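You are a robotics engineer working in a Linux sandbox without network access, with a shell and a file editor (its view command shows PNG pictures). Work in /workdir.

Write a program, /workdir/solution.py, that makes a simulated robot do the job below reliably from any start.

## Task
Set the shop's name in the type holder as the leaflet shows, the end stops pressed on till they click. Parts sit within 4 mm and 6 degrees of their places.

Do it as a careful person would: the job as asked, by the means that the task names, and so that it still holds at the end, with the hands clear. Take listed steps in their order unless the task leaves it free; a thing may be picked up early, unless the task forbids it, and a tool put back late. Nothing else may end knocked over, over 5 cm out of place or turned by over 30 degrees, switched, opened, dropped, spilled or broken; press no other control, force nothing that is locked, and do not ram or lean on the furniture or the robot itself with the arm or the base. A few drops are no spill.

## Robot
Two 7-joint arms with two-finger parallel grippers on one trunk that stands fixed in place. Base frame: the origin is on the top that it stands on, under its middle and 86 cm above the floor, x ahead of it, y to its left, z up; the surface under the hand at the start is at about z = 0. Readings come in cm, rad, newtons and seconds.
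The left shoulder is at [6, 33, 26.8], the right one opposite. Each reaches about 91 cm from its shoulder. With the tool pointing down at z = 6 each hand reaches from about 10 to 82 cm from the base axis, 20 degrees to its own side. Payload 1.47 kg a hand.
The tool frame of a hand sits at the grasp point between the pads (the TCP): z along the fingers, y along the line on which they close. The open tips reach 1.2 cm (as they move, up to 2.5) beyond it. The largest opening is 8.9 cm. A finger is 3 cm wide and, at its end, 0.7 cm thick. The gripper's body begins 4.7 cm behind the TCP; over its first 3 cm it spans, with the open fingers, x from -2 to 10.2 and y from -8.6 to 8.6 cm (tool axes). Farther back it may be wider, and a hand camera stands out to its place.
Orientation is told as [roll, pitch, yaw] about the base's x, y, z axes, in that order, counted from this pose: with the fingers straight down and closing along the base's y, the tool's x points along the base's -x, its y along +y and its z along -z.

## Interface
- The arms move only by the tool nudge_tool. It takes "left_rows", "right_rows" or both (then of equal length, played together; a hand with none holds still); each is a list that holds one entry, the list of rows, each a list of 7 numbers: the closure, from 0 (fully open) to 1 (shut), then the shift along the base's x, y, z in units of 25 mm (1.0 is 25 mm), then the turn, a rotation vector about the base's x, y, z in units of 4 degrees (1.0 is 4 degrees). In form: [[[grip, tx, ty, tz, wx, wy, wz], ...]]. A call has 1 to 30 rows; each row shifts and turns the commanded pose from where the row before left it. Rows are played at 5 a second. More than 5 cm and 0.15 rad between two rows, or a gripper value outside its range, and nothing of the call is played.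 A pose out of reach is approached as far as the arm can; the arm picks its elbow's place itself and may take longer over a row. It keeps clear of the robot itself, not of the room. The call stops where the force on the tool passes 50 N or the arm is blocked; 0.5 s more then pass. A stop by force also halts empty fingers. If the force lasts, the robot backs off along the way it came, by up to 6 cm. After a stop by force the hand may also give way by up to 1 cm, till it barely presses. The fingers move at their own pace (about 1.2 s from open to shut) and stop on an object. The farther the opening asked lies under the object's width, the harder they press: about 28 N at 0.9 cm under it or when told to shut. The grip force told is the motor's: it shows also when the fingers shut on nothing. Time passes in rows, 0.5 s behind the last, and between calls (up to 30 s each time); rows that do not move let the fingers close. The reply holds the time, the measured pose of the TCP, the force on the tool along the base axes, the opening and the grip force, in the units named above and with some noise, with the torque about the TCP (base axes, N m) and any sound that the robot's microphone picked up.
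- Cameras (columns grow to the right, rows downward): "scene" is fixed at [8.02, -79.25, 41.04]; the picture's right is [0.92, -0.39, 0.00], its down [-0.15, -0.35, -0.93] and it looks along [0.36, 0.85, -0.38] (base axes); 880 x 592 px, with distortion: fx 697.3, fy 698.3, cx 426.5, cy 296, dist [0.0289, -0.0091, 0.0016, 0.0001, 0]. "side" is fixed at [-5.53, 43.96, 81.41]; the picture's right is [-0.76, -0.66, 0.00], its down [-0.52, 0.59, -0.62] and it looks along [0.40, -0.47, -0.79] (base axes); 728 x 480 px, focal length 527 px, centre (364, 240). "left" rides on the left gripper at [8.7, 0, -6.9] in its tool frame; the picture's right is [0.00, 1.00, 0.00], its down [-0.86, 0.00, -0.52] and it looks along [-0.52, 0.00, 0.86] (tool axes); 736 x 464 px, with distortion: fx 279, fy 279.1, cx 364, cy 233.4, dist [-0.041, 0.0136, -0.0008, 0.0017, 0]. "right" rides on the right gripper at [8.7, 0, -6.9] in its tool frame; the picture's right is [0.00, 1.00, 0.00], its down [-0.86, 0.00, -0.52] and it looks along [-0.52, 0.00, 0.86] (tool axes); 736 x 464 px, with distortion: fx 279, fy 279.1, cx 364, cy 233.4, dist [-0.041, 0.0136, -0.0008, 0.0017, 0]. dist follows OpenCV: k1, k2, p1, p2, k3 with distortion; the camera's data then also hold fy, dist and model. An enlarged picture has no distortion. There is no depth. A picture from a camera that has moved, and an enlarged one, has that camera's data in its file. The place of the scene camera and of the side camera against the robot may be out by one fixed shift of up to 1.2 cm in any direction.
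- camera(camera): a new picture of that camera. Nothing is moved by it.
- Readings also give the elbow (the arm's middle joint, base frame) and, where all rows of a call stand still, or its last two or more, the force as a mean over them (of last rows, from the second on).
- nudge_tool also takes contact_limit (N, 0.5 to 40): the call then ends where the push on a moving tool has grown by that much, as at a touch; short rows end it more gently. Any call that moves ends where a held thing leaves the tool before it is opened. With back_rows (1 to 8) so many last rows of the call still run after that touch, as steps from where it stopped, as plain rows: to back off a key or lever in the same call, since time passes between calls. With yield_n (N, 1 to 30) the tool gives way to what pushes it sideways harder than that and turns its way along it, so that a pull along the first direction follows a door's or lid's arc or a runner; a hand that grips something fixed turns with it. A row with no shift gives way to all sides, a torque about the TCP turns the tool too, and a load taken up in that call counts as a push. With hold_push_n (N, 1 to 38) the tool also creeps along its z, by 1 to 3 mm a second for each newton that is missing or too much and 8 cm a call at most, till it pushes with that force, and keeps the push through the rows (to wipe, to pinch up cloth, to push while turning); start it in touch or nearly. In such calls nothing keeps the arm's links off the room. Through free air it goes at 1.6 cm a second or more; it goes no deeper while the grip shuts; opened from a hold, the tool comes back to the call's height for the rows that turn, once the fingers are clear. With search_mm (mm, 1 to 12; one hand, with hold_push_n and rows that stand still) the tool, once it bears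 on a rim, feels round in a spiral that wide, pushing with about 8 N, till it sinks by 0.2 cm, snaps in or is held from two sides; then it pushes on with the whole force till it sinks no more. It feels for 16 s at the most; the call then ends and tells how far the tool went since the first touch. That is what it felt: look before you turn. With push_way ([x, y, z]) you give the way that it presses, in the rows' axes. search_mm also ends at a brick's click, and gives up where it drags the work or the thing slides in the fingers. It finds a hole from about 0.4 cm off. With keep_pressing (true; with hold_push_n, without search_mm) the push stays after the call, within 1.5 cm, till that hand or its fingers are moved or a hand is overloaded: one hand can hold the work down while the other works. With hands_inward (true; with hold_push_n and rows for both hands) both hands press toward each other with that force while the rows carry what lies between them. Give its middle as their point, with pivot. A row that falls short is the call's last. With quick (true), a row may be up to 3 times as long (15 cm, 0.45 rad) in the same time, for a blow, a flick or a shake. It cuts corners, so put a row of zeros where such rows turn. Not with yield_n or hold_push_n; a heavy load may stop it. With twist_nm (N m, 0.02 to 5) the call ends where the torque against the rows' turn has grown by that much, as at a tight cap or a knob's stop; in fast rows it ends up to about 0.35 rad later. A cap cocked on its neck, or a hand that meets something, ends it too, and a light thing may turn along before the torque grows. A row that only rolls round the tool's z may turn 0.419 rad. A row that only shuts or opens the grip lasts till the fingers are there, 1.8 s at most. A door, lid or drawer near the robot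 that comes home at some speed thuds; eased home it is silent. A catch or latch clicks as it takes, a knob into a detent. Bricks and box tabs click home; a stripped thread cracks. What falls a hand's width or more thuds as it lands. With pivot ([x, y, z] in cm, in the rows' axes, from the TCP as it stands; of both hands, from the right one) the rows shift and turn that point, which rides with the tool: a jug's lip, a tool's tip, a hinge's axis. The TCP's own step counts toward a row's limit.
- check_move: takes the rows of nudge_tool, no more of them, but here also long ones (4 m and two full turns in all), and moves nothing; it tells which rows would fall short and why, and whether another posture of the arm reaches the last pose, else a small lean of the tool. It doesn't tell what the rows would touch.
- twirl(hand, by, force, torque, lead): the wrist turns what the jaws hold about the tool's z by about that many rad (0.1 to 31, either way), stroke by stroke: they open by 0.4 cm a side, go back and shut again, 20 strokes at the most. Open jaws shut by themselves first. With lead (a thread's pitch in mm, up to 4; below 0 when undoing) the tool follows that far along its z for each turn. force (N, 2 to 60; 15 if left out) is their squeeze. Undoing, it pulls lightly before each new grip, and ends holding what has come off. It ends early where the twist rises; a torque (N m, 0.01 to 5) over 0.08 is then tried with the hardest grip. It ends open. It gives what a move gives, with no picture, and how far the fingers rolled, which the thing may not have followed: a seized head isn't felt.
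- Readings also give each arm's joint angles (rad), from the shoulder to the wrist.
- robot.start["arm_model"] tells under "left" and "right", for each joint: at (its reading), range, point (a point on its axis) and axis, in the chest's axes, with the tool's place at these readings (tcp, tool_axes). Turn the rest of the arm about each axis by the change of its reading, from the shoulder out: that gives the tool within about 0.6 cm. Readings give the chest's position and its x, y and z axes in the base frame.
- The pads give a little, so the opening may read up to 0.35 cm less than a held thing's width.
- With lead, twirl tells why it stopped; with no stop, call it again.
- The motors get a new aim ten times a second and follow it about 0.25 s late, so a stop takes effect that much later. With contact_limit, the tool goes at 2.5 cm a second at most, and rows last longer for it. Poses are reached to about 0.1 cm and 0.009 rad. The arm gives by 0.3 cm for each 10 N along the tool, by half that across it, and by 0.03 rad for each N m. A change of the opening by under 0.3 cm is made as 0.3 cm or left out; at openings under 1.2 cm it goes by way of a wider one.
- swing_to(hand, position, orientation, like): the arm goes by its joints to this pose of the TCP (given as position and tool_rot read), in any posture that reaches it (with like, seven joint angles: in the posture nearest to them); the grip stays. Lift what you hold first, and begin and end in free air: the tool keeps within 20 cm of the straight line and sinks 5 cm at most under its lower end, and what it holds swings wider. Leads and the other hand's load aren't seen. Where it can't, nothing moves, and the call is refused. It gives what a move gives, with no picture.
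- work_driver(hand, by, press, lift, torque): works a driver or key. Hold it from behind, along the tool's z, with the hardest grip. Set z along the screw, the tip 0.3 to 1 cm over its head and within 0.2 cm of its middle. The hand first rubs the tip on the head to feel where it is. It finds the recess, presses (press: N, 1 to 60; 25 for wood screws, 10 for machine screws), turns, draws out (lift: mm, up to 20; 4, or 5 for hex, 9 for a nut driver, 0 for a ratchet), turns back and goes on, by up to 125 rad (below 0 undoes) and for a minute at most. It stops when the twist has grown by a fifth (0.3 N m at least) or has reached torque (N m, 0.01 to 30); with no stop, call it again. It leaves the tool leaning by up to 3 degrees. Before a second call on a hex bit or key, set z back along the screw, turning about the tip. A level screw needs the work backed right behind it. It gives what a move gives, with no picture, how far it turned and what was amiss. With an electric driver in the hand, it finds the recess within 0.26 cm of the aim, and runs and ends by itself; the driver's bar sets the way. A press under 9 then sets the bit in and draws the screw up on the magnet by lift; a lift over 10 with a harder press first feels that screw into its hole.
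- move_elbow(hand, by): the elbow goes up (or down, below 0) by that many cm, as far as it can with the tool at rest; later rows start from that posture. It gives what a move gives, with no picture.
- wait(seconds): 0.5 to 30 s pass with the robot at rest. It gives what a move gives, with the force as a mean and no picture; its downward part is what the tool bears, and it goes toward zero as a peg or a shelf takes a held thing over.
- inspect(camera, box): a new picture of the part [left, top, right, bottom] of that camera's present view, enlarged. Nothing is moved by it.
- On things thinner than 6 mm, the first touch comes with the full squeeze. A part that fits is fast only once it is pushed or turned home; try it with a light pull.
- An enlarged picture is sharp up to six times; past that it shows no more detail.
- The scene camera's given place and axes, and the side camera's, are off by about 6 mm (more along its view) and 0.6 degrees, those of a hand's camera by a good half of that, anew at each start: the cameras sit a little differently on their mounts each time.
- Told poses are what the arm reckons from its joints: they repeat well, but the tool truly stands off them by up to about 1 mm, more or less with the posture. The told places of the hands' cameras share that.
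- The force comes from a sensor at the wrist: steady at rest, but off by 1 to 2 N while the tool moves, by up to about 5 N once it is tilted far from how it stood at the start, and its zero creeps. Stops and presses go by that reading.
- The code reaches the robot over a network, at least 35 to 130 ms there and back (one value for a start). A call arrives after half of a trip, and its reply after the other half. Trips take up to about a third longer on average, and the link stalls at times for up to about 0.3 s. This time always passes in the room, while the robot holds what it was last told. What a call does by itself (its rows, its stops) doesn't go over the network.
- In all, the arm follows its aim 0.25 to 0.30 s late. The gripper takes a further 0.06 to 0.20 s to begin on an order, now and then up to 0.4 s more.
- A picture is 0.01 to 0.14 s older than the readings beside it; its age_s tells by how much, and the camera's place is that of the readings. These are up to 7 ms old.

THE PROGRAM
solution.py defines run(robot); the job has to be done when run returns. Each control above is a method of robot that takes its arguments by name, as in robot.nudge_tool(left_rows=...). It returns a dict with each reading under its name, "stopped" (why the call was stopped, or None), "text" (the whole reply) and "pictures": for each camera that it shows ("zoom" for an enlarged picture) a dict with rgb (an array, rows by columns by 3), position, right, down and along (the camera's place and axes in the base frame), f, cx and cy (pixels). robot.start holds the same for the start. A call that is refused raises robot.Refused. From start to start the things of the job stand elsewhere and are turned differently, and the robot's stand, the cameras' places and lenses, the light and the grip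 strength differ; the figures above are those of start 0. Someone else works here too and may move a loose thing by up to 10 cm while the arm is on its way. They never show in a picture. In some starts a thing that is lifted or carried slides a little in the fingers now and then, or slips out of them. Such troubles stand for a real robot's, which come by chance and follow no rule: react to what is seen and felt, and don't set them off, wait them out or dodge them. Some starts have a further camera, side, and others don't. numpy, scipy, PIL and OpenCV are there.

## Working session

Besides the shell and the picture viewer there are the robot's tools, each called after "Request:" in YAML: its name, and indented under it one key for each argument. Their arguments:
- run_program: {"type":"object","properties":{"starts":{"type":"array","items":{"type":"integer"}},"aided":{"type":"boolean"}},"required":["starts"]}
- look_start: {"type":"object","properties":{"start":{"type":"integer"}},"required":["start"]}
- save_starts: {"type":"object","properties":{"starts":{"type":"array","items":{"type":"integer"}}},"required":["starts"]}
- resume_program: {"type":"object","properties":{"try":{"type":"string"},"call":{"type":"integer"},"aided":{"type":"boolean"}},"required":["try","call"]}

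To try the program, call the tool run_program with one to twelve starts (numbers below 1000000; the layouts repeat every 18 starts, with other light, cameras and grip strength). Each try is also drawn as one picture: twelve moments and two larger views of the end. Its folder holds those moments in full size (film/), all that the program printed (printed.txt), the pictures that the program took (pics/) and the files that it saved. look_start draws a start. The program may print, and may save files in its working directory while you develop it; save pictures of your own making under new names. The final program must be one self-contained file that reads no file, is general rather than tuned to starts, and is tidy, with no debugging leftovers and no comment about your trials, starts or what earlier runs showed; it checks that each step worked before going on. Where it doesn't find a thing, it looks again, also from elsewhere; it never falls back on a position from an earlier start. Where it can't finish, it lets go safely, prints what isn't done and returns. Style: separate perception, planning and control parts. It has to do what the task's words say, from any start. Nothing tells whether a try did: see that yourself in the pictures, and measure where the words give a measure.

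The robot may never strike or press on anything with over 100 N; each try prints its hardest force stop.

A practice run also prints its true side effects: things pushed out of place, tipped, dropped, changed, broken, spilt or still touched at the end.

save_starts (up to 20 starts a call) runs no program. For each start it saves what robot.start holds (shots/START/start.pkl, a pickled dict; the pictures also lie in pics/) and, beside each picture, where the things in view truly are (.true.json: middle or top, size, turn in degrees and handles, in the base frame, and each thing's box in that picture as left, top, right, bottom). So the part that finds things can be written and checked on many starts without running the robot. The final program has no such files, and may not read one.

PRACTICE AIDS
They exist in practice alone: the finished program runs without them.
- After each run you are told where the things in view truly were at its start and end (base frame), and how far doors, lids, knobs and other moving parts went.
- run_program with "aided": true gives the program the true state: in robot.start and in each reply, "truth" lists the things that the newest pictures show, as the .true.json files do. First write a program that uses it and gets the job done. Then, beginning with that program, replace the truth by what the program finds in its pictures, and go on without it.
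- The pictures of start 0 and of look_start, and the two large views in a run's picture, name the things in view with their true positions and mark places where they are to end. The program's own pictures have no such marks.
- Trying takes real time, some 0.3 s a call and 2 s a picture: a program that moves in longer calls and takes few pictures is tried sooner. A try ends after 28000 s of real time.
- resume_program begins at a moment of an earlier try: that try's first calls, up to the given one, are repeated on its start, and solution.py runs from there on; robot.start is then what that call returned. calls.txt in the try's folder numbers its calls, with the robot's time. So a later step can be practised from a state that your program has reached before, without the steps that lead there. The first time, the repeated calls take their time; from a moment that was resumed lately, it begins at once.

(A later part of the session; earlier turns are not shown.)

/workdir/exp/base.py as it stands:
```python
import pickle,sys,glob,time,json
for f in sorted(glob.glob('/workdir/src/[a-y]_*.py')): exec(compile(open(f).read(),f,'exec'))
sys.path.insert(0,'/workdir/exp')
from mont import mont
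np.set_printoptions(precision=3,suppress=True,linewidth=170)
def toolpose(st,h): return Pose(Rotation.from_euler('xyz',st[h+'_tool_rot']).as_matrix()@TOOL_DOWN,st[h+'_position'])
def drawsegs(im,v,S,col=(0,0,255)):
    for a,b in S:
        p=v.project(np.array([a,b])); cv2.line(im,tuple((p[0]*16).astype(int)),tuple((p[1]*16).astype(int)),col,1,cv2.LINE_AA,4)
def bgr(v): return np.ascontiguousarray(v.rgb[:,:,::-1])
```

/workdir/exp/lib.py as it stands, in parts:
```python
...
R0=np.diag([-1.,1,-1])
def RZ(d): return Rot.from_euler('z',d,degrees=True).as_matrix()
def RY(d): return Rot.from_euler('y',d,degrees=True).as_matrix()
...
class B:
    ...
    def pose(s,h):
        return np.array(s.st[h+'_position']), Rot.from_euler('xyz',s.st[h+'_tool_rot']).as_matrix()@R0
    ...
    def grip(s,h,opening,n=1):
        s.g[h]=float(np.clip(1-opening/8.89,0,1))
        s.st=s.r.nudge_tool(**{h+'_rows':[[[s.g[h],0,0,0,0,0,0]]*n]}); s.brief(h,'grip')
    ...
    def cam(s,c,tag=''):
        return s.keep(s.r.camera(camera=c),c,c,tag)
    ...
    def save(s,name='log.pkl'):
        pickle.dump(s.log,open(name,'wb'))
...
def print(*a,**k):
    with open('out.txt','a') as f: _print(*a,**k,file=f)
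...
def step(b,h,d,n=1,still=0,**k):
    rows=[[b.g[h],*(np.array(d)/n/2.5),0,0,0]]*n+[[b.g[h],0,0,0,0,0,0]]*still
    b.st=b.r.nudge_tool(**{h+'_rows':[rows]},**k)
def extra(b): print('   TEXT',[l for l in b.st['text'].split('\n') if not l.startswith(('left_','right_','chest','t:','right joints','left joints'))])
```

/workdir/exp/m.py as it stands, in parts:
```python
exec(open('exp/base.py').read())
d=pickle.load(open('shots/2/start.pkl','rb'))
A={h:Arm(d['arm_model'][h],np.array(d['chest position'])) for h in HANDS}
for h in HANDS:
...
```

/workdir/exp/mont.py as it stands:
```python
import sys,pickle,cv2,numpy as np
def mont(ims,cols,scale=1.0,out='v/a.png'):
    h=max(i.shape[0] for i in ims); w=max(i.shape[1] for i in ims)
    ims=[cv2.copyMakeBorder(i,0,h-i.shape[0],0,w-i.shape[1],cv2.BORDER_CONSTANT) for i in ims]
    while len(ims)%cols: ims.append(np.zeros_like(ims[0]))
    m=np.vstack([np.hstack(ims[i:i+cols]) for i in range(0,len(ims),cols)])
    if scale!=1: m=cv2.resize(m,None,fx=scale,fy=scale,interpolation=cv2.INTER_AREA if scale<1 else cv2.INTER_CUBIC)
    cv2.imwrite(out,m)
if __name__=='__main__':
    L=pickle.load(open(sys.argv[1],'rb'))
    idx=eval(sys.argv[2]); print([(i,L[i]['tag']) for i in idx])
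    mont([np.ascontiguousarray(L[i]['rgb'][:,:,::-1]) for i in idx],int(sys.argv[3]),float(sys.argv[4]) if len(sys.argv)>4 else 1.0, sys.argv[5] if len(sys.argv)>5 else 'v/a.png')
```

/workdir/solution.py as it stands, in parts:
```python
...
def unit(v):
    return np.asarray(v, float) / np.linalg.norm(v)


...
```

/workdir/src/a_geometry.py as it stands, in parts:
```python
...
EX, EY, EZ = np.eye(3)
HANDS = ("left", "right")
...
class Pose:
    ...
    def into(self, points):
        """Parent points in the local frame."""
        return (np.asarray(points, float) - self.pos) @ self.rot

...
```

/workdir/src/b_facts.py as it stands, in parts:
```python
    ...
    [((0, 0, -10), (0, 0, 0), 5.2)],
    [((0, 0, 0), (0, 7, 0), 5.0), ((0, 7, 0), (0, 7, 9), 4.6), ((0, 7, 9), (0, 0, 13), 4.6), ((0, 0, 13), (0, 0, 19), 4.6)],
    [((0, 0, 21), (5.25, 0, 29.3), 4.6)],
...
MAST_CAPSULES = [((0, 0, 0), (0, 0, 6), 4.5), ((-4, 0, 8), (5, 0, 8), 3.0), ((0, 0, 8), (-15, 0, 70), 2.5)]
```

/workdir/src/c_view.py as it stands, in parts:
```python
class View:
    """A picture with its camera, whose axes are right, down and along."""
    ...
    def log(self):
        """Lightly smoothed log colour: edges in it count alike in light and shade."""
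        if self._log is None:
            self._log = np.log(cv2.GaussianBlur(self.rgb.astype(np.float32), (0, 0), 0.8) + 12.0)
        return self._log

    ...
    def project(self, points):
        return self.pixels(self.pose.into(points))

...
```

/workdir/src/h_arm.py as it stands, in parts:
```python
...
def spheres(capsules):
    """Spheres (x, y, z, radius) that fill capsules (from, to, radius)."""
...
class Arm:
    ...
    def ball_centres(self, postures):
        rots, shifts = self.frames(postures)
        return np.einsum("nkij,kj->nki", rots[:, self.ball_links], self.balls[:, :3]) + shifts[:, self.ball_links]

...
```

View /workdir/start0/pics/000_scene.png

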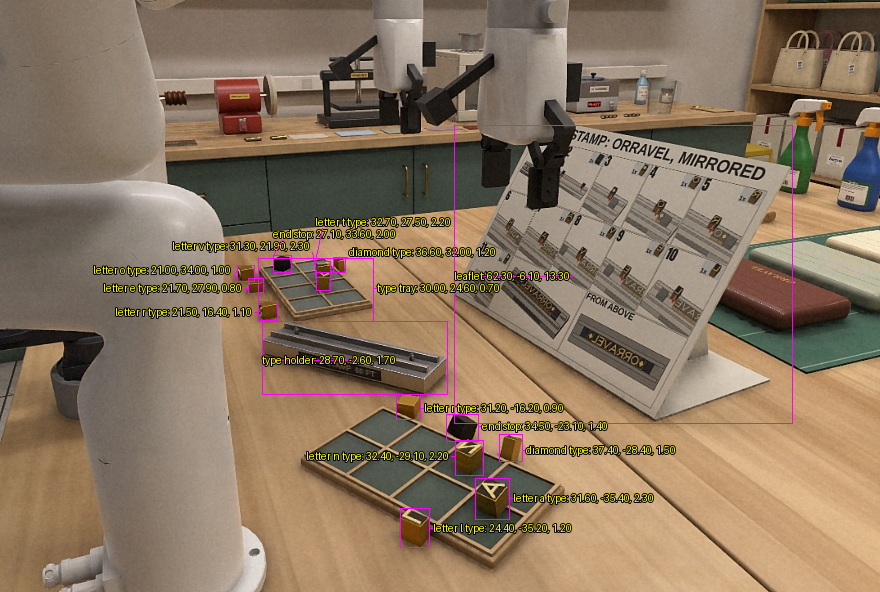

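```bash
cd /workdir && ls shots/0 shots/0/pics && python3 - <<'E'
import pickle,json
for r in ('004_start17','005_start8','005_start16','006_start17','007_start17','008_start17'):
    L=pickle.load(open(f'runs/{r}/log.pkl','rb'))
    print(r,[(i,p['cam'][0],p['tag']) for i,p in enumerate(L)])
d=json.load(open('shots/0/pics/000_scene.true.json'))
print(type(d)); 
print(json.dumps(d)[:2500])
E
ls runs/003_start0 runs/003_start0/pics; cat tab.py
```

```text
shots/0:
pics
start.pkl

shots/0/pics:
000_left.json
000_left.png
000_left.true.json
000_right.json
000_right.png
000_right.true.json
000_scene.json
000_scene.png
000_scene.true.json
000_side.json
000_side.png
000_side.true.json
004_start17 [(0, 'r', 'fing8.89'), (1, 'r', 'fing4.0'), (2, 'r', 'fing2.1'), (3, 'r', 'fingz'), (4, 'r', 'h39.78'), (5, 'r', 'h39.70'), (6, 'r', 'h39.7-8'), (7, 'r', 'h348'), (8, 'r', 'h340'), (9, 'r', 'h34-8'), (10, 'r', 'end'), (11, 'r', 'pin'), (12, 'r', 'end'), (13, 'r', 'pin'), (14, 'r', 'label'), (15, 'r', 'label')]
005_start8 [(0, 'r', 'f8.89'), (1, 'r', 'f8.89'), (2, 'r', 'f6.5'), (3, 'r', 'f6.5'), (4, 'r', 'f4.0'), (5, 'r', 'f2.0'), (6, 'l', 'f8.89'), (7, 'l', 'f8.89'), (8, 'l', 'f6.5'), (9, 'l', 'f6.5'), (10, 'l', 'f4.0'), (11, 'l', 'f2.0'), (12, 'l', 'stop0'), (13, 'l', 'stop-90'), (14, 'l', 'stop180'), (15, 'l', 'stop90')]
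005_start16 [(0, 'r', 'f8.89'), (1, 'r', 'f8.89'), (2, 'r', 'f6.5'), (3, 'r', 'f6.5'), (4, 'r', 'f4.0'), (5, 'r', 'f2.0'), (6, 'l', 'f8.89'), (7, 'l', 'f8.89'), (8, 'l', 'f6.5'), (9, 'l', 'f6.5'), (10, 'l', 'f4.0'), (11, 'l', 'f2.0'), (12, 'l', 'stop0'), (13, 'l', 'stop-90'), (14, 'l', 'stop180'), (15, 'l', 'stop90')]
006_start17 [(0, 'r', 'f'), (1, 'r', 'f'), (2, 'r', 'f'), (3, 'r', 'held'), (4, 'r', 'hover'), (5, 'r', 'hover2'), (6, 'r', 'on'), (7, 'r', 'pushed'), (8, 'r', 'released'), (9, 'r', 'hover'), (10, 'r', 'held'), (11, 'r', 'against'), (12, 'r', 'released')]
007_start17 [(0, 'r', 'f'), (1, 'r', 'f'), (2, 'r', 'f'), (3, 'r', 'held'), (4, 'r', 'hover2'), (5, 'r', 'on'), (6, 'r', 'released'), (7, 'r', 'pressed'), (8, 'r', 'held'), (9, 'r', 'in'), (10, 'r', 'against'), (11, 'r', 'released')]
008_start17 [(0, 'r', 'f'), (1, 'r', 'f'), (2, 'r', 'f'), (3, 'r', 'held'), (4, 'r', 'hover2'), (5, 'r', 'on'), (6, 'r', 'released'), (7, 'r', 'pressed')]
<class 'dict'>
{"time_s": 0.0, "things": [{"name": "type holder", "centre": [28.7, -2.6, 1.7], "size": [23.6, 6.2, 3.3], "yaw": -48.0, "tilt": 0, "foot_top_z": [0.0, 3.3], "box": [262, 321, 447, 394]}, {"name": "diamond type", "centre": [36.6, 32.0, 1.2], "size": [1.2, 2.1, 2.3], "yaw": -170.0, "tilt": 0, "foot_top_z": [0.0, 2.3], "box": [333, 257, 345, 272]}, {"name": "letter l type", "centre": [24.4, -35.2, 1.2], "size": [1.4, 2.1, 2.3], "yaw": -145.0, "tilt": 0, "foot_top_z": [0.0, 2.3], "box": [400, 508, 429, 547]}, {"name": "letter e type", "centre": [21.7, 27.9, 0.8], "size": [1.6, 2.1, 2.3], "yaw": -129.0, "tilt": 90, "foot_top_z": [0.0, 1.6], "box": [248, 278, 263, 293]}, {"name": "letter v type", "centre": [31.3, 21.9, 2.3], "size": [1.8, 2.1, 2.3], "yaw": -18.0, "tilt": 9, "foot_top_z": [1.0, 3.7], "box": [316, 272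, 330, 290]}, {"name": "letter a type", "centre": [31.6, -35.4, 2.3], "size": [2.0, 2.1, 2.3], "yaw": 30.0, "tilt": 11, "foot_top_z": [1.0, 3.7], "box": [475, 478, 509, 519]}, {"name": "letter r type", "centre": [21.5, 16.4, 1.1], "size": [1.7, 2.1, 2.3], "yaw": 95.0, "tilt": 90, "foot_top_z": [0.0, 2.1], "box": [258, 301, 277, 320]}, {"name": "letter r type", "centre": [31.2, -16.2, 0.9], "size": [1.7, 2.1, 2.3], "yaw": -139.0, "tilt": 90, "foot_top_z": [0.0, 1.7], "box": [396, 394, 420, 419]}, {"name": "letter o type", "centre": [21.0, 34.0, 1.0], "size": [2.0, 2.1, 2.3], "yaw": -49.0, "tilt": 90, "foot_top_z": [0.0, 2.0], "box": [237, 265, 254, 281]}, {"name": "diamond type", "centre": [37.4, -28.4, 1.5], "size": [1.2, 2.1, 2.3], "yaw": 128.0, "tilt": 28, "foot_top_z": [0.0, 3.0], "box": [499, 434, 522, 461]}, {"name": "end stop", "centre": [27.1, 33.6, 2.0], "size": [2.0, 2.1, 2.0], "yaw": -50.0, "tilt": 0, "foot_top_z": [1.0, 3.0], "box": [273, 255, 291, 272]}, {"name": "end stop", "centre": [34.5, -23.1, 1.4], "size": [2.0, 2.1, 2.0], "yaw": -74.0, "tilt": 27, "foot_top_z": [0.0, 2.7], "box": [446, 414, 478, 441]}, {"name": "letter t type", "centre": [32.7, 27.5, 2.2], "size": [1.6, 2.1, 2.3], "yaw": -86.0, "tilt": 0, "foot_top_z": [1.0, 3.3], "box": [315, 261, 330, 277]}, {"name": "leaflet", "centre": [62.3, -6.1, 13.3], "size": [42.0, 19.3, 26.5], "yaw": -83.0, "tilt": 0, "foot_top_z": [0.0, 26.5], "box": [454, 125, 792, 423]}, {"name": "letter n type", "centre": [32.4, -29.1, 2.2], "size": [1.8, 2.1, 2.3], "yaw": -61.0, "tilt": 0, "foot_top_z": [1.0, 3.3], "box": [455, 440, 483, 475]}, {"name": "type tray", "centre": [30.0, 24.6, 0.7], "size"
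runs/003_start0:
calls.txt
film
film.png
pics
printed.txt
solution.py

runs/003_start0/pics:
000_left.json
000_left.png
000_right.json
000_right.png
000_scene.json
000_scene.png
000_side.json
000_side.png
001_zoom.json
001_zoom.png
003_right.json
003_right.png
004_zoom.json
004_zoom.png
005_zoom.json
005_zoom.png
006_zoom.json
006_zoom.png
007_zoom.json
007_zoom.png
009_right.json
009_right.png
010_zoom.json
010_zoom.png
013_right.json
013_right.png
014_zoom.json
014_zoom.png
016_left.json
016_left.png
017_zoom.json
017_zoom.png
import json,glob,pickle
for s in range(18):
    th={}
    for f in sorted(glob.glob(f'shots/{s}/pics/*.true.json')):
        for t in json.load(open(f))['things']:
            th[(t['name'],tuple(t['centre']))]=t
    d=pickle.load(open(f'shots/{s}/start.pkl','rb'))
    print('== start',s,list(d['pictures']),d['left_position'],d['right_position'],d['chest position'], d['pictures']['scene']['position'], d['pictures']['left']['f'], d['pictures']['right']['f'],d['pictures']['left']['rgb'].shape)
    for k in sorted(th):
        t=th[k]; print('   %-16s'%t['name'],t['centre'],t['size'],'yaw',t['yaw'],'tilt',t['tilt'],t['foot_top_z'],{a:b for a,b in t.items() if a not in('name','centre','size','yaw','tilt','foot_top_z','box')} or '')
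```

```bash
cd /workdir && python3 - <<'E'
import sys,cv2,glob
sys.path.insert(0,'exp')
from mont import mont
fs=['003_right','004_zoom','005_zoom','009_right','013_right','016_left']
mont([cv2.imread(f'runs/003_start0/pics/{f}.png') for f in fs],2,1.0)
E
python3 exp/mont.py runs/007_start17/log.pkl "[3,4,8,9,10,11]" 2 1.0 v/b.png
```

```text
[(3, 'held'), (4, 'hover2'), (8, 'held'), (9, 'in'), (10, 'against'), (11, 'released')]
```

View /workdir/v/a.png

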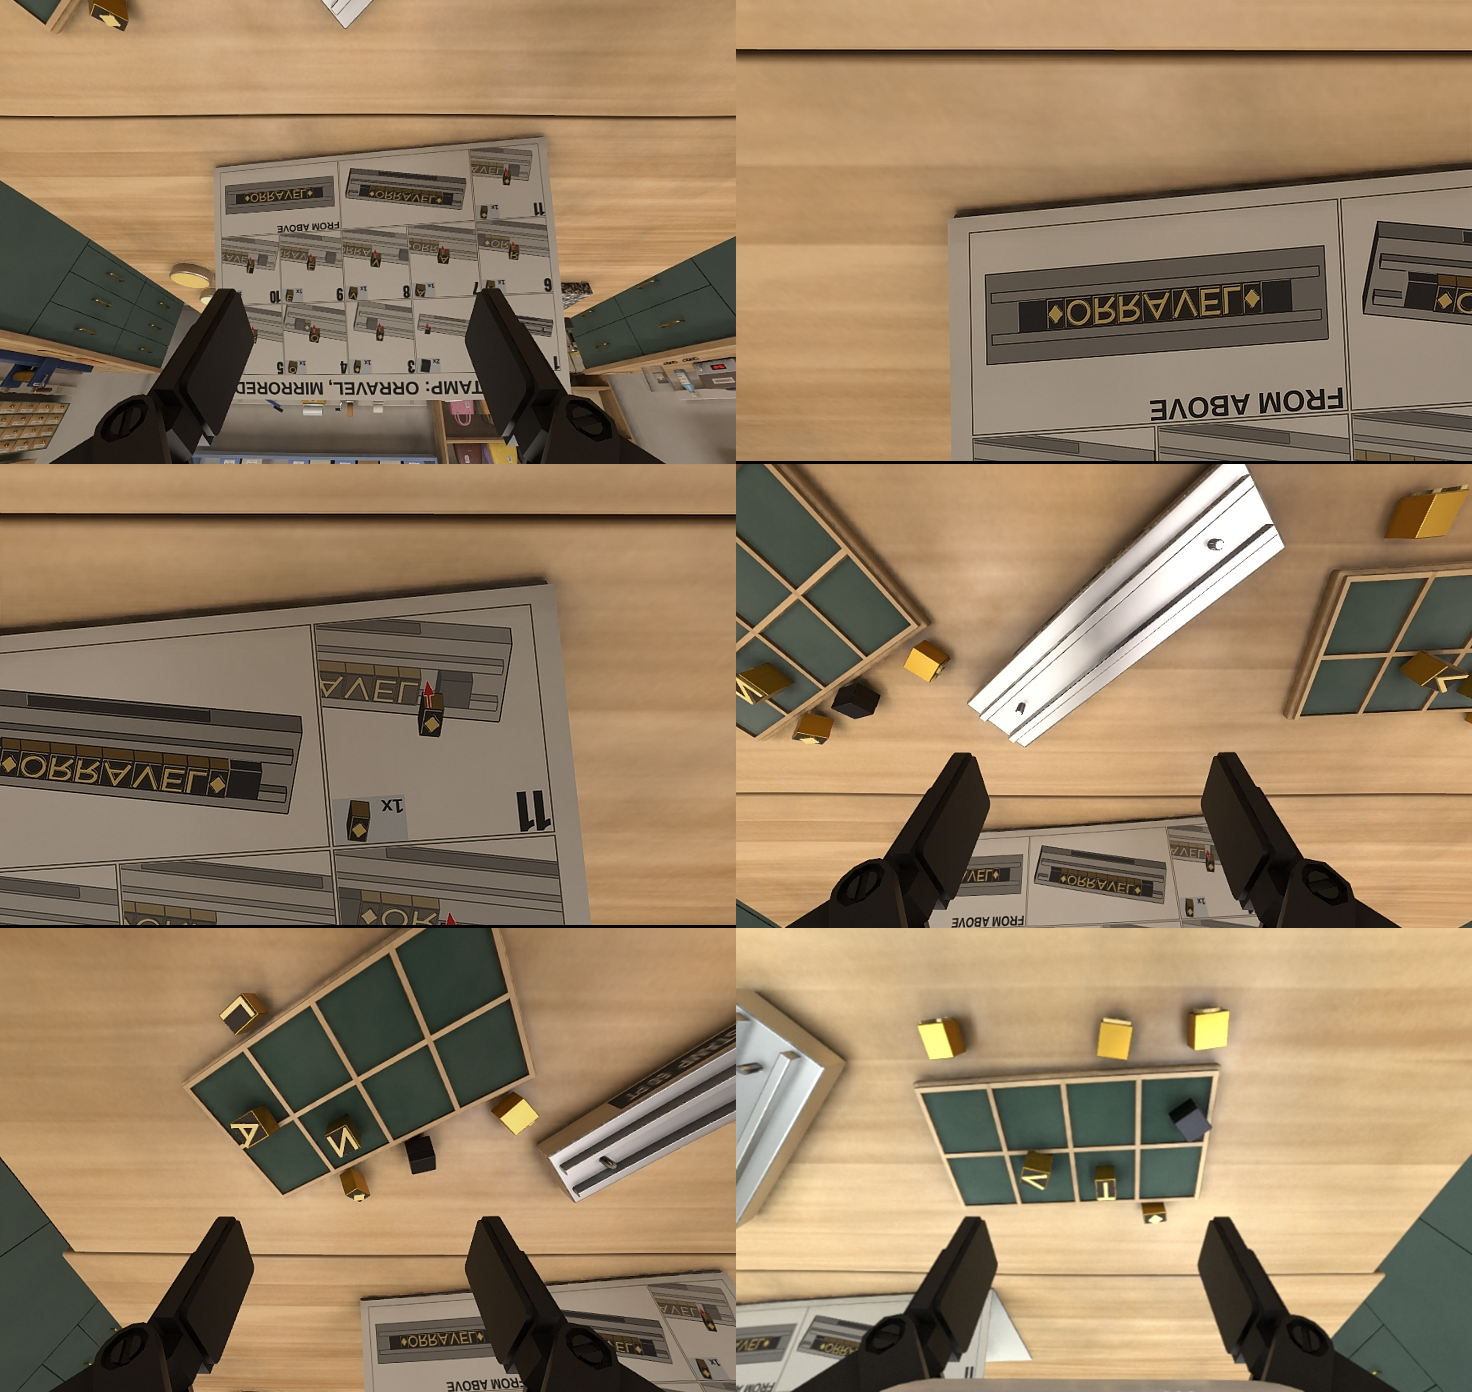

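View /workdir/v/b.png

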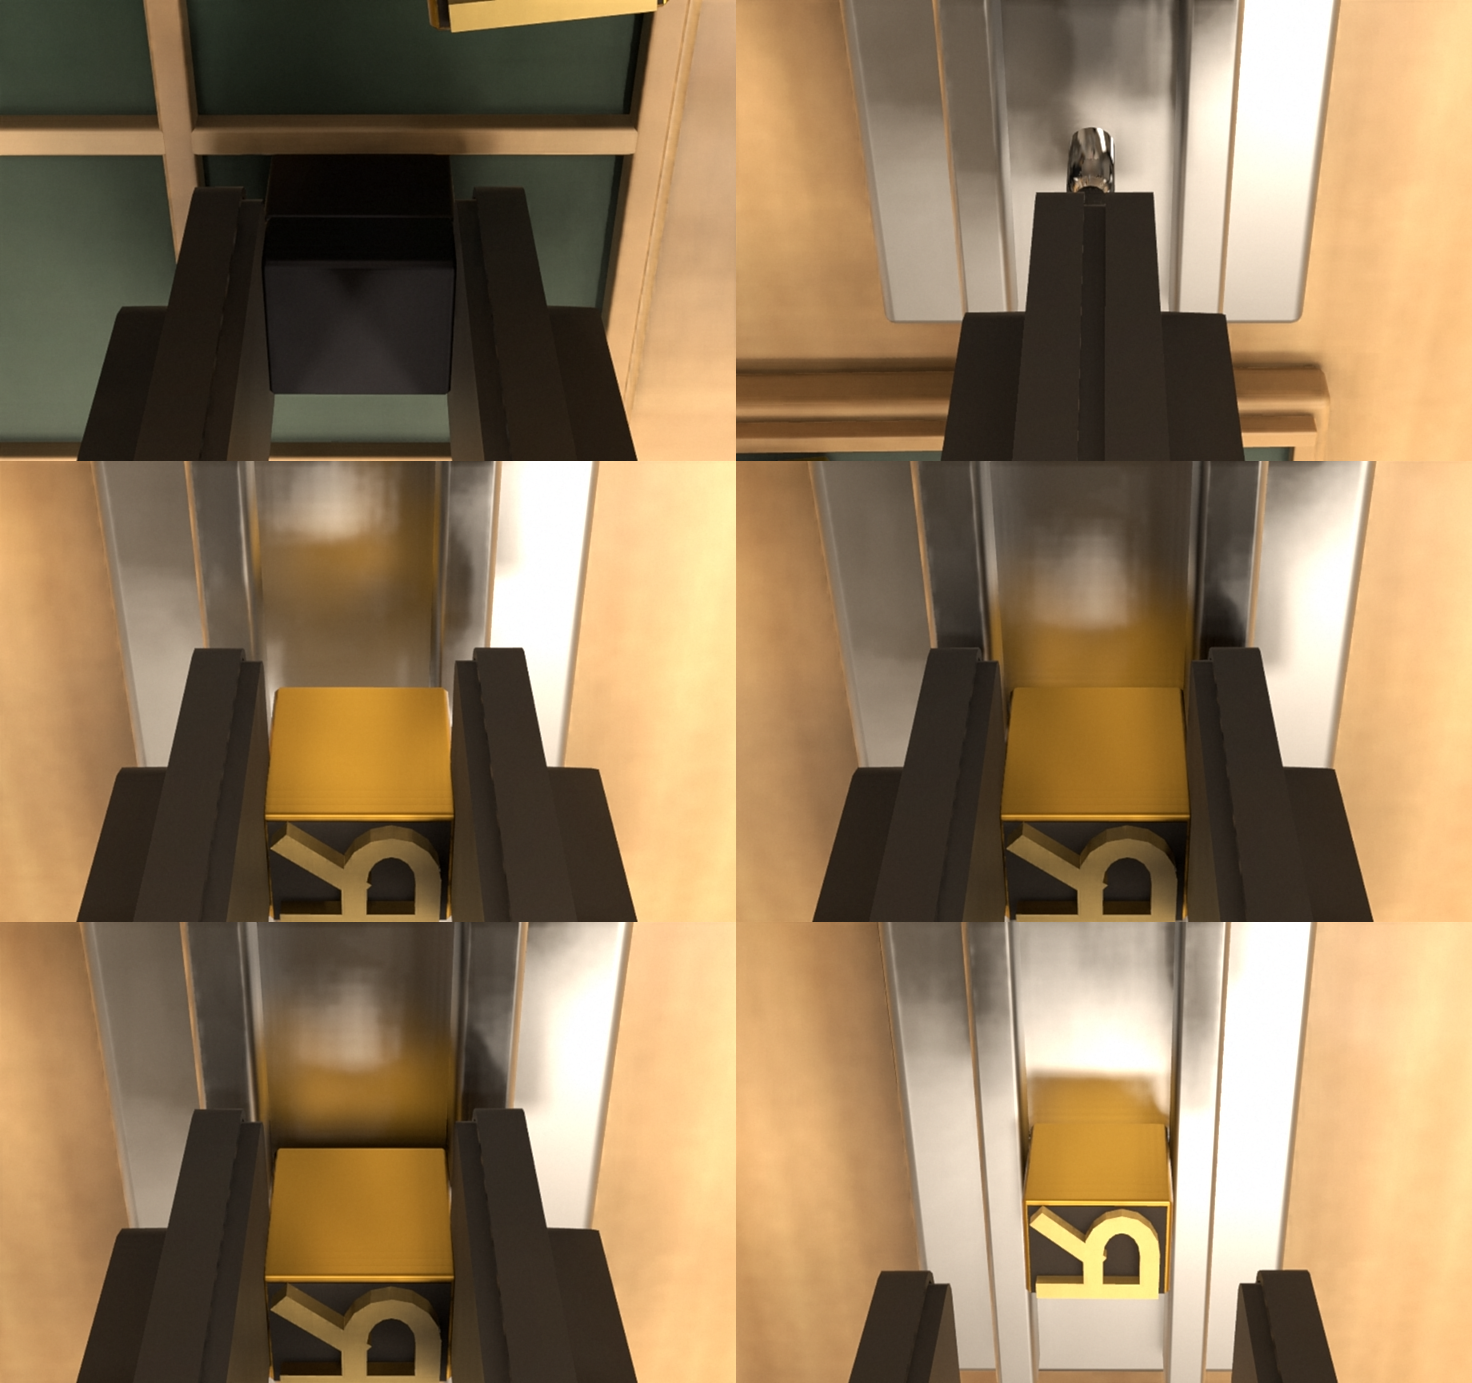

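```bash
cd /workdir
python3 - <<'E'
import re
s=open('src/b_facts.py').read()
s=s.replace("[((0, 0, 0), (0, 7, 0), 5.0), ((0, 7, 0), (0, 7, 9), 4.6), ((0, 7, 9), (0, 0, 13), 4.6), ((0, 0, 13), (0, 0, 19), 4.6)]","[((0, 0, 0), (0, -7, 0), 5.0), ((0, -7, 0), (0, -7, 9), 4.6), ((0, -7, 9), (0, 0, 13), 4.6), ((0, 0, 13), (0, 0, 19), 4.6)]")
open('src/b_facts.py','w').write(s)
import pickle
d=pickle.load(open('shots/2/start.pkl','rb'))
print(d['arm_model']['left']['range'],d['arm_model']['right']['range'])
E
python3 exp/m.py
```

```text
[[-3.05433, 3.05433], [-2.02458, 2.05949], [-3.05433, 3.05433], [-0.05236, 3.15905], [-3.05433, 3.05433], [-1.65806, 3.10669], [-3.05433, 3.05433]] [[-3.05433, 3.05433], [-2.02458, 2.05949], [-3.05433, 3.05433], [-0.05236, 3.15905], [-3.05433, 3.05433], [-1.65806, 3.10669], [-3.05433, 3.05433]]
[-0.038  0.037  0.042 -0.    -0.001  0.   ]
176 0.0006818771362304688 [ 1.003 -0.452 -0.362  2.171 -0.157  1.4   -2.44 ] [ 1.002 -0.452 -0.361  2.171 -0.157  1.4   -2.44 ] 0.01644645919690646
[-0.01   0.    -0.039  0.     0.001  0.   ]
167 0.0006005764007568359 [ 1.009 -0.439 -0.357  2.123 -0.149  1.435 -2.44 ] [ 1.056 -0.447 -0.393  2.122 -0.166  1.438 -2.423] 0.005483849750817171
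```

View /workdir/v/a.png

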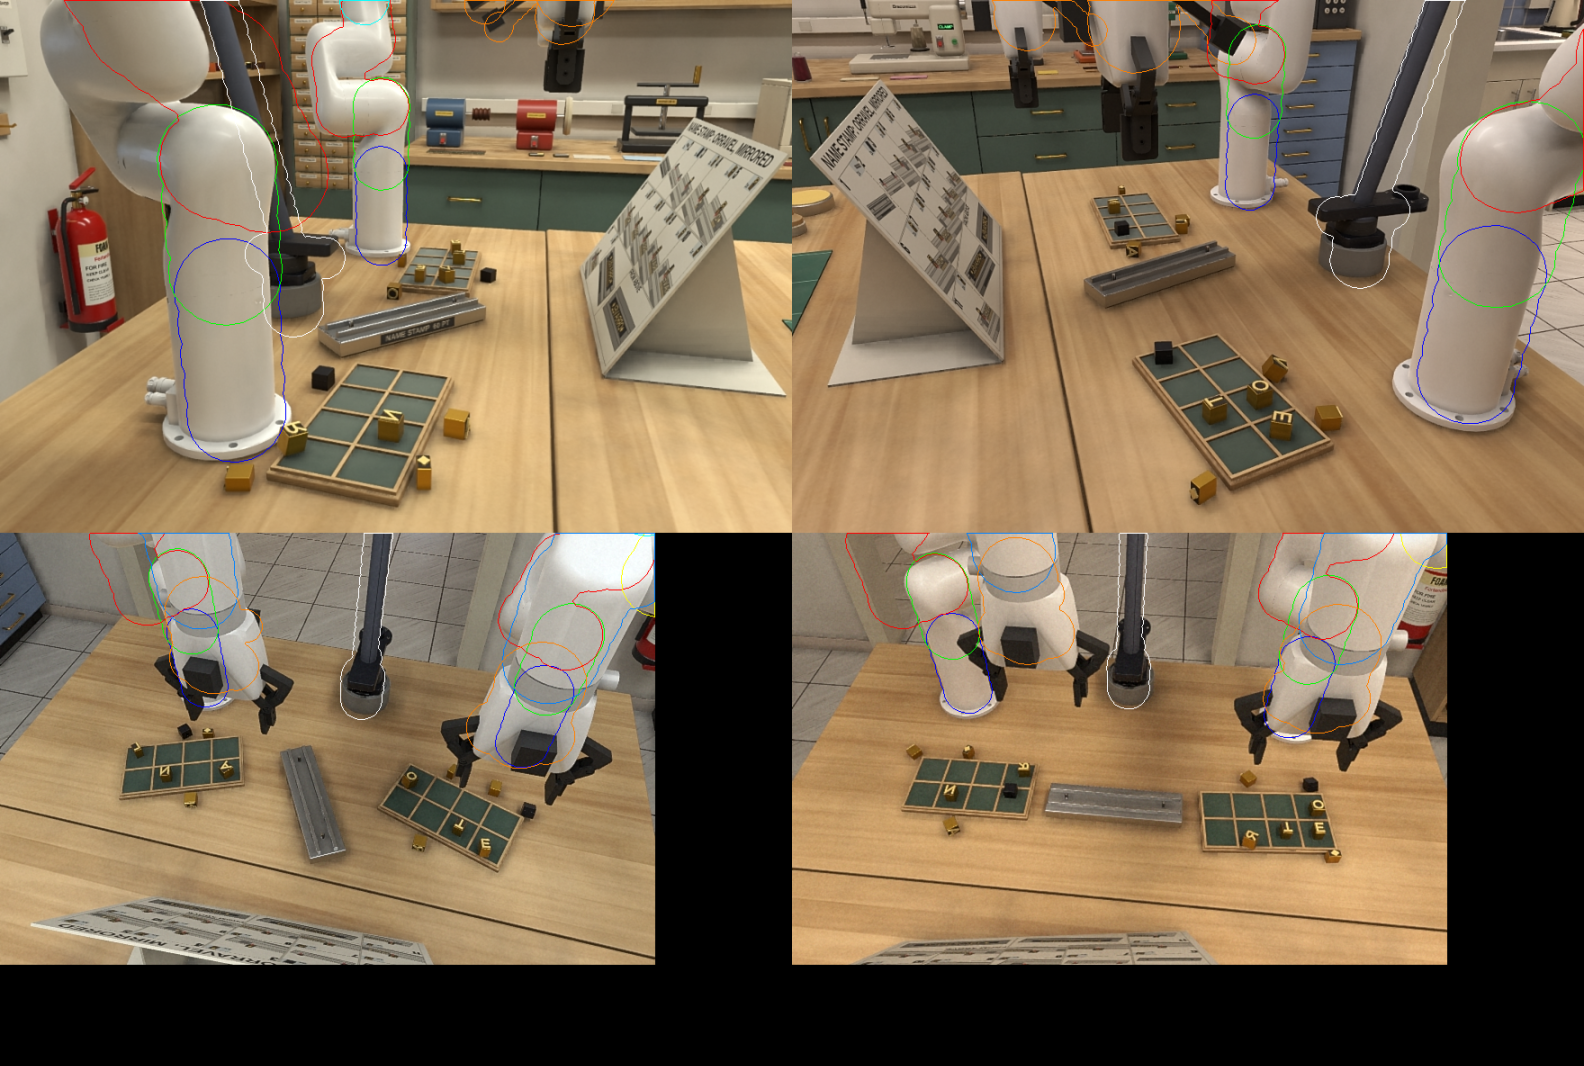

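```bash
cd /workdir && python3 - <<'E'
s=open('src/b_facts.py').read()
s=s.replace("[((0, 0, 0), (0, -7, 0), 5.0), ((0, -7, 0), (0, -7, 9), 4.6), ((0, -7, 9), (0, 0, 13), 4.6), ((0, 0, 13), (0, 0, 19), 4.6)]","[((0, 0, 0), (0, 7, 0), 5.0), ((0, 7, 0), (0, 7, 9), 4.6), ((0, 7, 9), (0, 0, 13), 4.6), ((0, 0, 13), (0, 0, 19), 4.6)]")
open('src/b_facts.py','w').write(s)
E
cat > exp/e5.py <<'E'
def run(robot):
    b=B(robot); h='right'
    def tr(tag,p,R,**k):
        t0=b.st['t']
        try:
            b.st=robot.swing_to(hand=h,position=[float(x) for x in p],orientation=Rot.from_matrix(R@R0.T).as_euler('xyz').tolist(),**k)
            print(tag,'dt',round(b.st['t']-t0,2),'err',(b.pose(h)[0]-p).round(3),np.round(b.st[h+'_joint angles'],2),b.st['stopped']); extra(b)
        except robot.Refused as e: print(tag,'REFUSED',e)
    tr('a',(30,-20,14),R0); b.cam('scene','a'); b.cam('side','a')
    b.grip(h,2.6); tr('b',(30,-15,9),RY(-60)@R0); b.cam('scene','b')
    tr('b2',(30,-15,12),RZ(-90)@RY(55)@RZ(180)@R0); b.cam('scene','b2');b.cam('side','a')
    tr('b3',(32,-25,20),RZ(120)@R0); b.cam('scene','b3')
    tr('c',(30,-20,14),R0)
    # accuracy of rows
    cmd=np.array([30,-20,14.])
    rng=np.random.default_rng(0)
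    for L,n in ((2,1),(2,4),(1.2,4),(1,10),(.3,1),(.15,1),(.15,1),(.06,1),(.06,1),(2,1),(.5,1)):
        for k in range(2):
            d=unit(rng.normal(size=3))*L; cmd=cmd+d
            step(b,h,d,n); e1=b.pose(h)[0]-cmd; r1=b.st[h+'_tool_rot']
            b.st=robot.wait(seconds=.5); e2=b.pose(h)[0]-cmd
            print('L',L,n,e1.round(2),e2.round(2),r1)
    # room: the table, the leaflet (refusal only is of interest; a light touch at most)
    tr('table',(36,-47,2.3),R0)
    tr('up',(36,-47,14),R0)
    tr('leaf1',(45,-40,12),R0)
    tr('leaf2',(49.5,-10,8),R0); b.cam('scene','leaf')
    b.save()
E
cat src/[a-y]_*.py exp/lib.py exp/e5.py > solution.py; python3 tab.py | sed -n '/start 17 /,$p' | cut -c1-120
```

```text
== start 17 ['scene', 'right', 'left', 'side'] [43.46, 23.04, 32.94] [38.27, -8.13, 34.89] [-0.01, 0.02, 26.8] [ 25.31 -
   diamond type     [21.7, -28.9, 1.2] [1.2, 2.1, 2.3] yaw 74.0 tilt 0 [0.0, 2.3] 
   diamond type     [37.5, 36.7, 1.2] [1.2, 2.1, 2.3] yaw 8.0 tilt 0 [0.0, 2.3] 
   end stop         [23.1, 34.7, 1.4] [2.0, 2.1, 2.0] yaw 106.0 tilt 28 [0.0, 2.8] 
   end stop         [30.3, -18.6, 2.0] [2.0, 2.1, 2.0] yaw 1.0 tilt 0 [1.0, 3.0] 
   leaflet          [64.6, -6.4, 13.3] [42.0, 19.3, 26.5] yaw -82.0 tilt 0 [0.0, 26.5] 
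   letter a type    [38.1, -27.2, 1.0] [2.0, 2.1, 2.3] yaw -157.0 tilt 90 [0.0, 2.1] 
   letter e type    [33.4, 34.5, 2.2] [1.6, 2.1, 2.3] yaw -85.0 tilt 0 [1.0, 3.3] 
   letter l type    [22.3, -39.5, 0.7] [1.4, 2.1, 2.3] yaw -56.0 tilt 90 [0.0, 1.4] 
   letter n type    [32.0, -28.9, 2.2] [1.8, 2.1, 2.3] yaw -89.0 tilt 0 [1.0, 3.3] 
   letter o type    [28.8, 34.9, 2.2] [2.0, 2.1, 2.3] yaw -172.0 tilt 0 [1.0, 3.3] 
   letter r type    [25.6, -17.2, 2.2] [1.7, 2.1, 2.3] yaw 8.0 tilt 0 [1.0, 3.3] 
   letter r type    [36.4, 23.1, 2.4] [1.7, 2.1, 2.3] yaw 152.0 tilt 11 [1.0, 3.8] 
   letter t type    [33.9, 29.2, 2.2] [1.6, 2.1, 2.3] yaw -85.0 tilt 0 [1.0, 3.3] 
   letter v type    [22.5, 23.6, 0.9] [1.8, 2.1, 2.3] yaw -158.0 tilt 90 [0.0, 1.9] 
   type holder      [31.0, 0.0, 1.7] [23.6, 6.2, 3.3] yaw -90.0 tilt 0 [0.0, 3.3] 
   type tray        [31.3, 26.2, 0.7] [22.6, 12.2, 1.3] yaw -85.0 tilt 0 [0.0, 1.3] 
```

```bash
cd /workdir && sed -i 's/(49.5,-10,8)/(56.3,-10,8)/' exp/e5.py && cat src/[a-y]_*.py exp/lib.py exp/e5.py > solution.py
```

```text
(no output)
```

Request:
run_program:
  starts: [17]

```text
start 17: the program ran to its end; ended at 75 s after 61 calls; force stops 0; side effects: none; picture: runs/009_start17/film.png
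truly, at the start (base frame, cm): type holder middle [31.0, 0.0, 1.7], turned -90.0 degrees; diamond type middle [37.5, 36.7, 1.2], turned 8.0 degrees; letter l type middle [22.3, -39.5, 0.7], turned -56.0 degrees; letter e type middle [33.4, 34.5, 2.2], turned -85.0 degrees; letter v type middle [22.5, 23.6, 0.9], turned -158.0 degrees; letter a type middle [38.1, -27.2, 1.0], turned -157.0 degrees; letter r type middle [36.4, 23.1, 2.4], turned 152.0 degrees; letter r type middle [25.6, -17.2, 2.2], turned 8.0 degrees; letter o type middle [28.8, 34.9, 2.2], turned -172.0 degrees; diamond type middle [21.7, -28.9, 1.2], turned 74.0 degrees; end stop middle [23.1, 34.7, 1.4], turned 106.0 degrees; end stop middle [30.3, -18.6, 2.0], turned 1.0 degrees; letter t type middle [33.9, 29.2, 2.2], turned -85.0 degrees; type tray middle [31.3, 26.2, 0.7], turned -85.0 degrees; leaflet middle [64.6, -6.4, 13.3], turned -82.0 degrees; letter n type middle [32.0, -28.9, 2.2], turned -89.0 degrees
truly, at the end (base frame, cm): type holder middle [31.0, 0.0, 1.7], turned -90.0 degrees; diamond type middle [37.5, 36.7, 1.2], turned 8.0 degrees; letter l type middle [22.3, -39.5, 0.7], turned -56.0 degrees; letter e type middle [33.4, 34.5, 2.2], turned -85.0 degrees; letter v type middle [22.5, 23.6, 0.9], turned -158.0 degrees; letter a type middle [38.1, -27.2, 1.0], turned -157.0 degrees; letter r type middle [36.4, 23.1, 2.4], turned 152.0 degrees; letter r type middle [25.6, -17.2, 2.2], turned 8.0 degrees; letter o type middle [28.8, 34.9, 2.2], turned -172.0 degrees; diamond type middle [16.2, -23.1, 1.2], turned 61.0 degrees; end stop middle [23.1, 34.7, 1.4], turned 106.0 degrees; end stop middle [30.3, -18.6, 2.0], turned 1.0 degrees; leaflet middle [64.6, -6.4,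 13.3], turned -82.0 degrees; letter n type middle [32.0, -28.9, 2.2], turned -89.0 degrees; type board middle [29.2, -26.2, 0.7], turned -89.0 degrees; letter t type middle [33.9, 29.2, 2.2], turned -85.0 degrees
```

```bash
cd /workdir && cut -c1-330 runs/009_start17/out.txt | grep -v TEXT; grep TEXT runs/009_start17/out.txt | cut -c1-400 | sort | uniq -c; cat > exp/m.py <<'E'
exec(open('exp/base.py').read())
d=pickle.load(open('shots/17/start.pkl','rb'))
A={h:Arm(d['arm_model'][h],np.array(d['chest position'])) for h in HANDS}
ims=[]
cols=[(255,0,0),(0,255,0),(0,0,255),(255,255,0),(255,0,255),(0,255,255),(255,128,0),(0,128,255)]
for p in pickle.load(open('runs/009_start17/log.pkl','rb'))[:6]:
    d=p['state']; v=View(p); im=bgr(v)
    def draw(C,r,col):
        m=np.zeros(im.shape[:2],np.uint8)
        for p,rr in zip(C,r):
            if v.pose.into(p)[2]>5:
                u=unit(p-v.pose.pos); a=unit(np.cross(u,EZ)); b=np.cross(u,a); t=np.linspace(0,6.28,24)[:,None]
                cv2.fillConvexPoly(m,v.project(p+rr*(a*np.cos(t)+b*np.sin(t))).astype(np.int32),1)
        cv2.drawContours(im,cv2.findContours(m,0,1)[0],-1,col,1)
    for h in ['right']:
        C=A[h].ball_centres(d[h+'_joint angles'])[0]
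        for k in range(8): draw(C[A[h].ball_links==k],A[h].balls[A[h].ball_links==k,3],cols[k])
    M=spheres(MAST_CAPSULES); draw(M[:,:3],M[:,3],(255,255,255))
    ims.append(im)
mont(ims,2,.85)
E
python3 exp/m.py
```

```text
a dt 1.8 err [-0.02 -0.01 -0.03] [ 0.86 -0.62 -0.38  2.83 -0.28  0.92 -2.42] None
grip t 3.9 right [30.0, -20.0, 13.99] [-0.003, 0.0, -0.003] F [0.1, 0.0, 0.2] T [0.01, 0.01, 0.0] open 2.59 0.1 q [0.864, -0.623, -0.38, 2.827, -0.279, 0.923, -2.416] STOP None {}
b dt 3.1 err [-0.01 -0.01 -0.05] [ 0.66 -0.34  0.55  3.06 -1.68  0.79 -0.4 ] None
b2 dt 4.2 err [0.06 0.03 0.02] [ 0.23 -0.36 -0.17  2.94  1.23  0.98  0.68] None
b3 dt 2.0 err [-0.02  0.   -0.01] [-0.4  -0.84  0.61  2.69  0.47  1.23  0.91] None
c dt 4.7 err [-0.05  0.   -0.02] [ 0.84 -0.62 -0.36  2.83 -0.26  0.92 -2.44] None
L 2 1 [-0.04 -0.    0.01] [-0.03  0.01 -0.  ] [0.002, -0.002, 0.0]
L 2 1 [ 0.    0.01 -0.02] [-0.01  0.   -0.02] [0.003, -0.002, 0.0]
L 2 4 [ 0.03 -0.    0.  ] [ 0.01 -0.02 -0.01] [0.002, -0.002, 0.0]
L 2 4 [ 0.03  0.03 -0.08] [ 0.05  0.03 -0.08] [0.002, -0.003, 0.0]
L 1.2 4 [ 0.03  0.04 -0.  ] [ 0.04  0.04 -0.  ] [0.002, -0.002, 0.0]
L 1.2 4 [-0.01  0.01 -0.01] [-0.02  0.01 -0.02] [0.002, -0.002, 0.0]
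L 1 10 [ 0.03  0.01 -0.02] [ 0.03  0.   -0.02] [0.002, -0.002, 0.0]
L 1 10 [ 0.06 -0.04 -0.07] [ 0.04 -0.02 -0.07] [0.002, -0.002, 0.0]
L 0.3 1 [ 0.06 -0.03 -0.02] [ 0.05 -0.03 -0.02] [0.002, -0.002, 0.0]
L 0.3 1 [ 0.01 -0.02 -0.1 ] [ 0.03 -0.01 -0.08] [0.002, -0.002, 0.0]
L 0.15 1 [ 0.06  0.02 -0.07] [ 0.07  0.02 -0.07] [0.002, -0.002, 0.0]
L 0.15 1 [ 0.07 -0.01 -0.06] [ 0.06 -0.01 -0.07] [0.002, -0.002, 0.0]
L 0.15 1 [ 0.04  0.01 -0.07] [ 0.05  0.01 -0.08] [0.002, -0.002, 0.0]
L 0.15 1 [ 0.09 -0.03 -0.07] [ 0.07 -0.02 -0.08] [0.002, -0.002, 0.0]
L 0.06 1 [ 0.01  0.04 -0.08] [ 0.01  0.03 -0.07] [0.002, -0.002, 0.0]
L 0.06 1 [ 0.02  0.03 -0.03] [ 0.01  0.02 -0.05] [0.002, -0.002, 0.0]
L 0.06 1 [ 0.07 -0.05 -0.05] [ 0.07 -0.05 -0.04] [0.002, -0.002, 0.0]
L 0.06 1 [ 0.02 -0.03 -0.09] [ 0.02 -0.03 -0.1 ] [0.002, -0.002, 0.0]
L 2 1 [ 0.02 -0.01 -0.08] [ 0.05 -0.02 -0.08] [0.002, -0.003, 0.0]
L 2 1 [ 0.04 -0.05 -0.09] [ 0.05 -0.02 -0.04] [0.003, 0.0, 0.0]
L 0.5 1 [ 0.02  0.05 -0.01] [ 0.01  0.05 -0.03] [0.002, -0.003, 0.0]
L 0.5 1 [ 0.04  0.02 -0.07] [ 0.06  0.02 -0.06] [0.002, -0.002, 0.0]
table dt 2.9 err [ 0.02 -0.09  0.18] [ 0.43  0.67 -1.14  2.29 -2.21 -0.78 -1.38] None
up dt 1.2 err [-0.02 -0.05  0.01] [ 0.71  0.52 -1.46  2.18 -2.52 -1.   -1.1 ] None
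leaf1 dt 1.9 err [-0.09 -0.17  0.12] [ 0.7   0.72 -1.26  1.95 -2.36 -1.08 -0.9 ] None
leaf2 dt 2.0 err [-0.07 -0.07  0.04] [ 0.68  1.12 -0.71  0.9  -2.49 -1.31  0.13] None
      9    TEXT []
```

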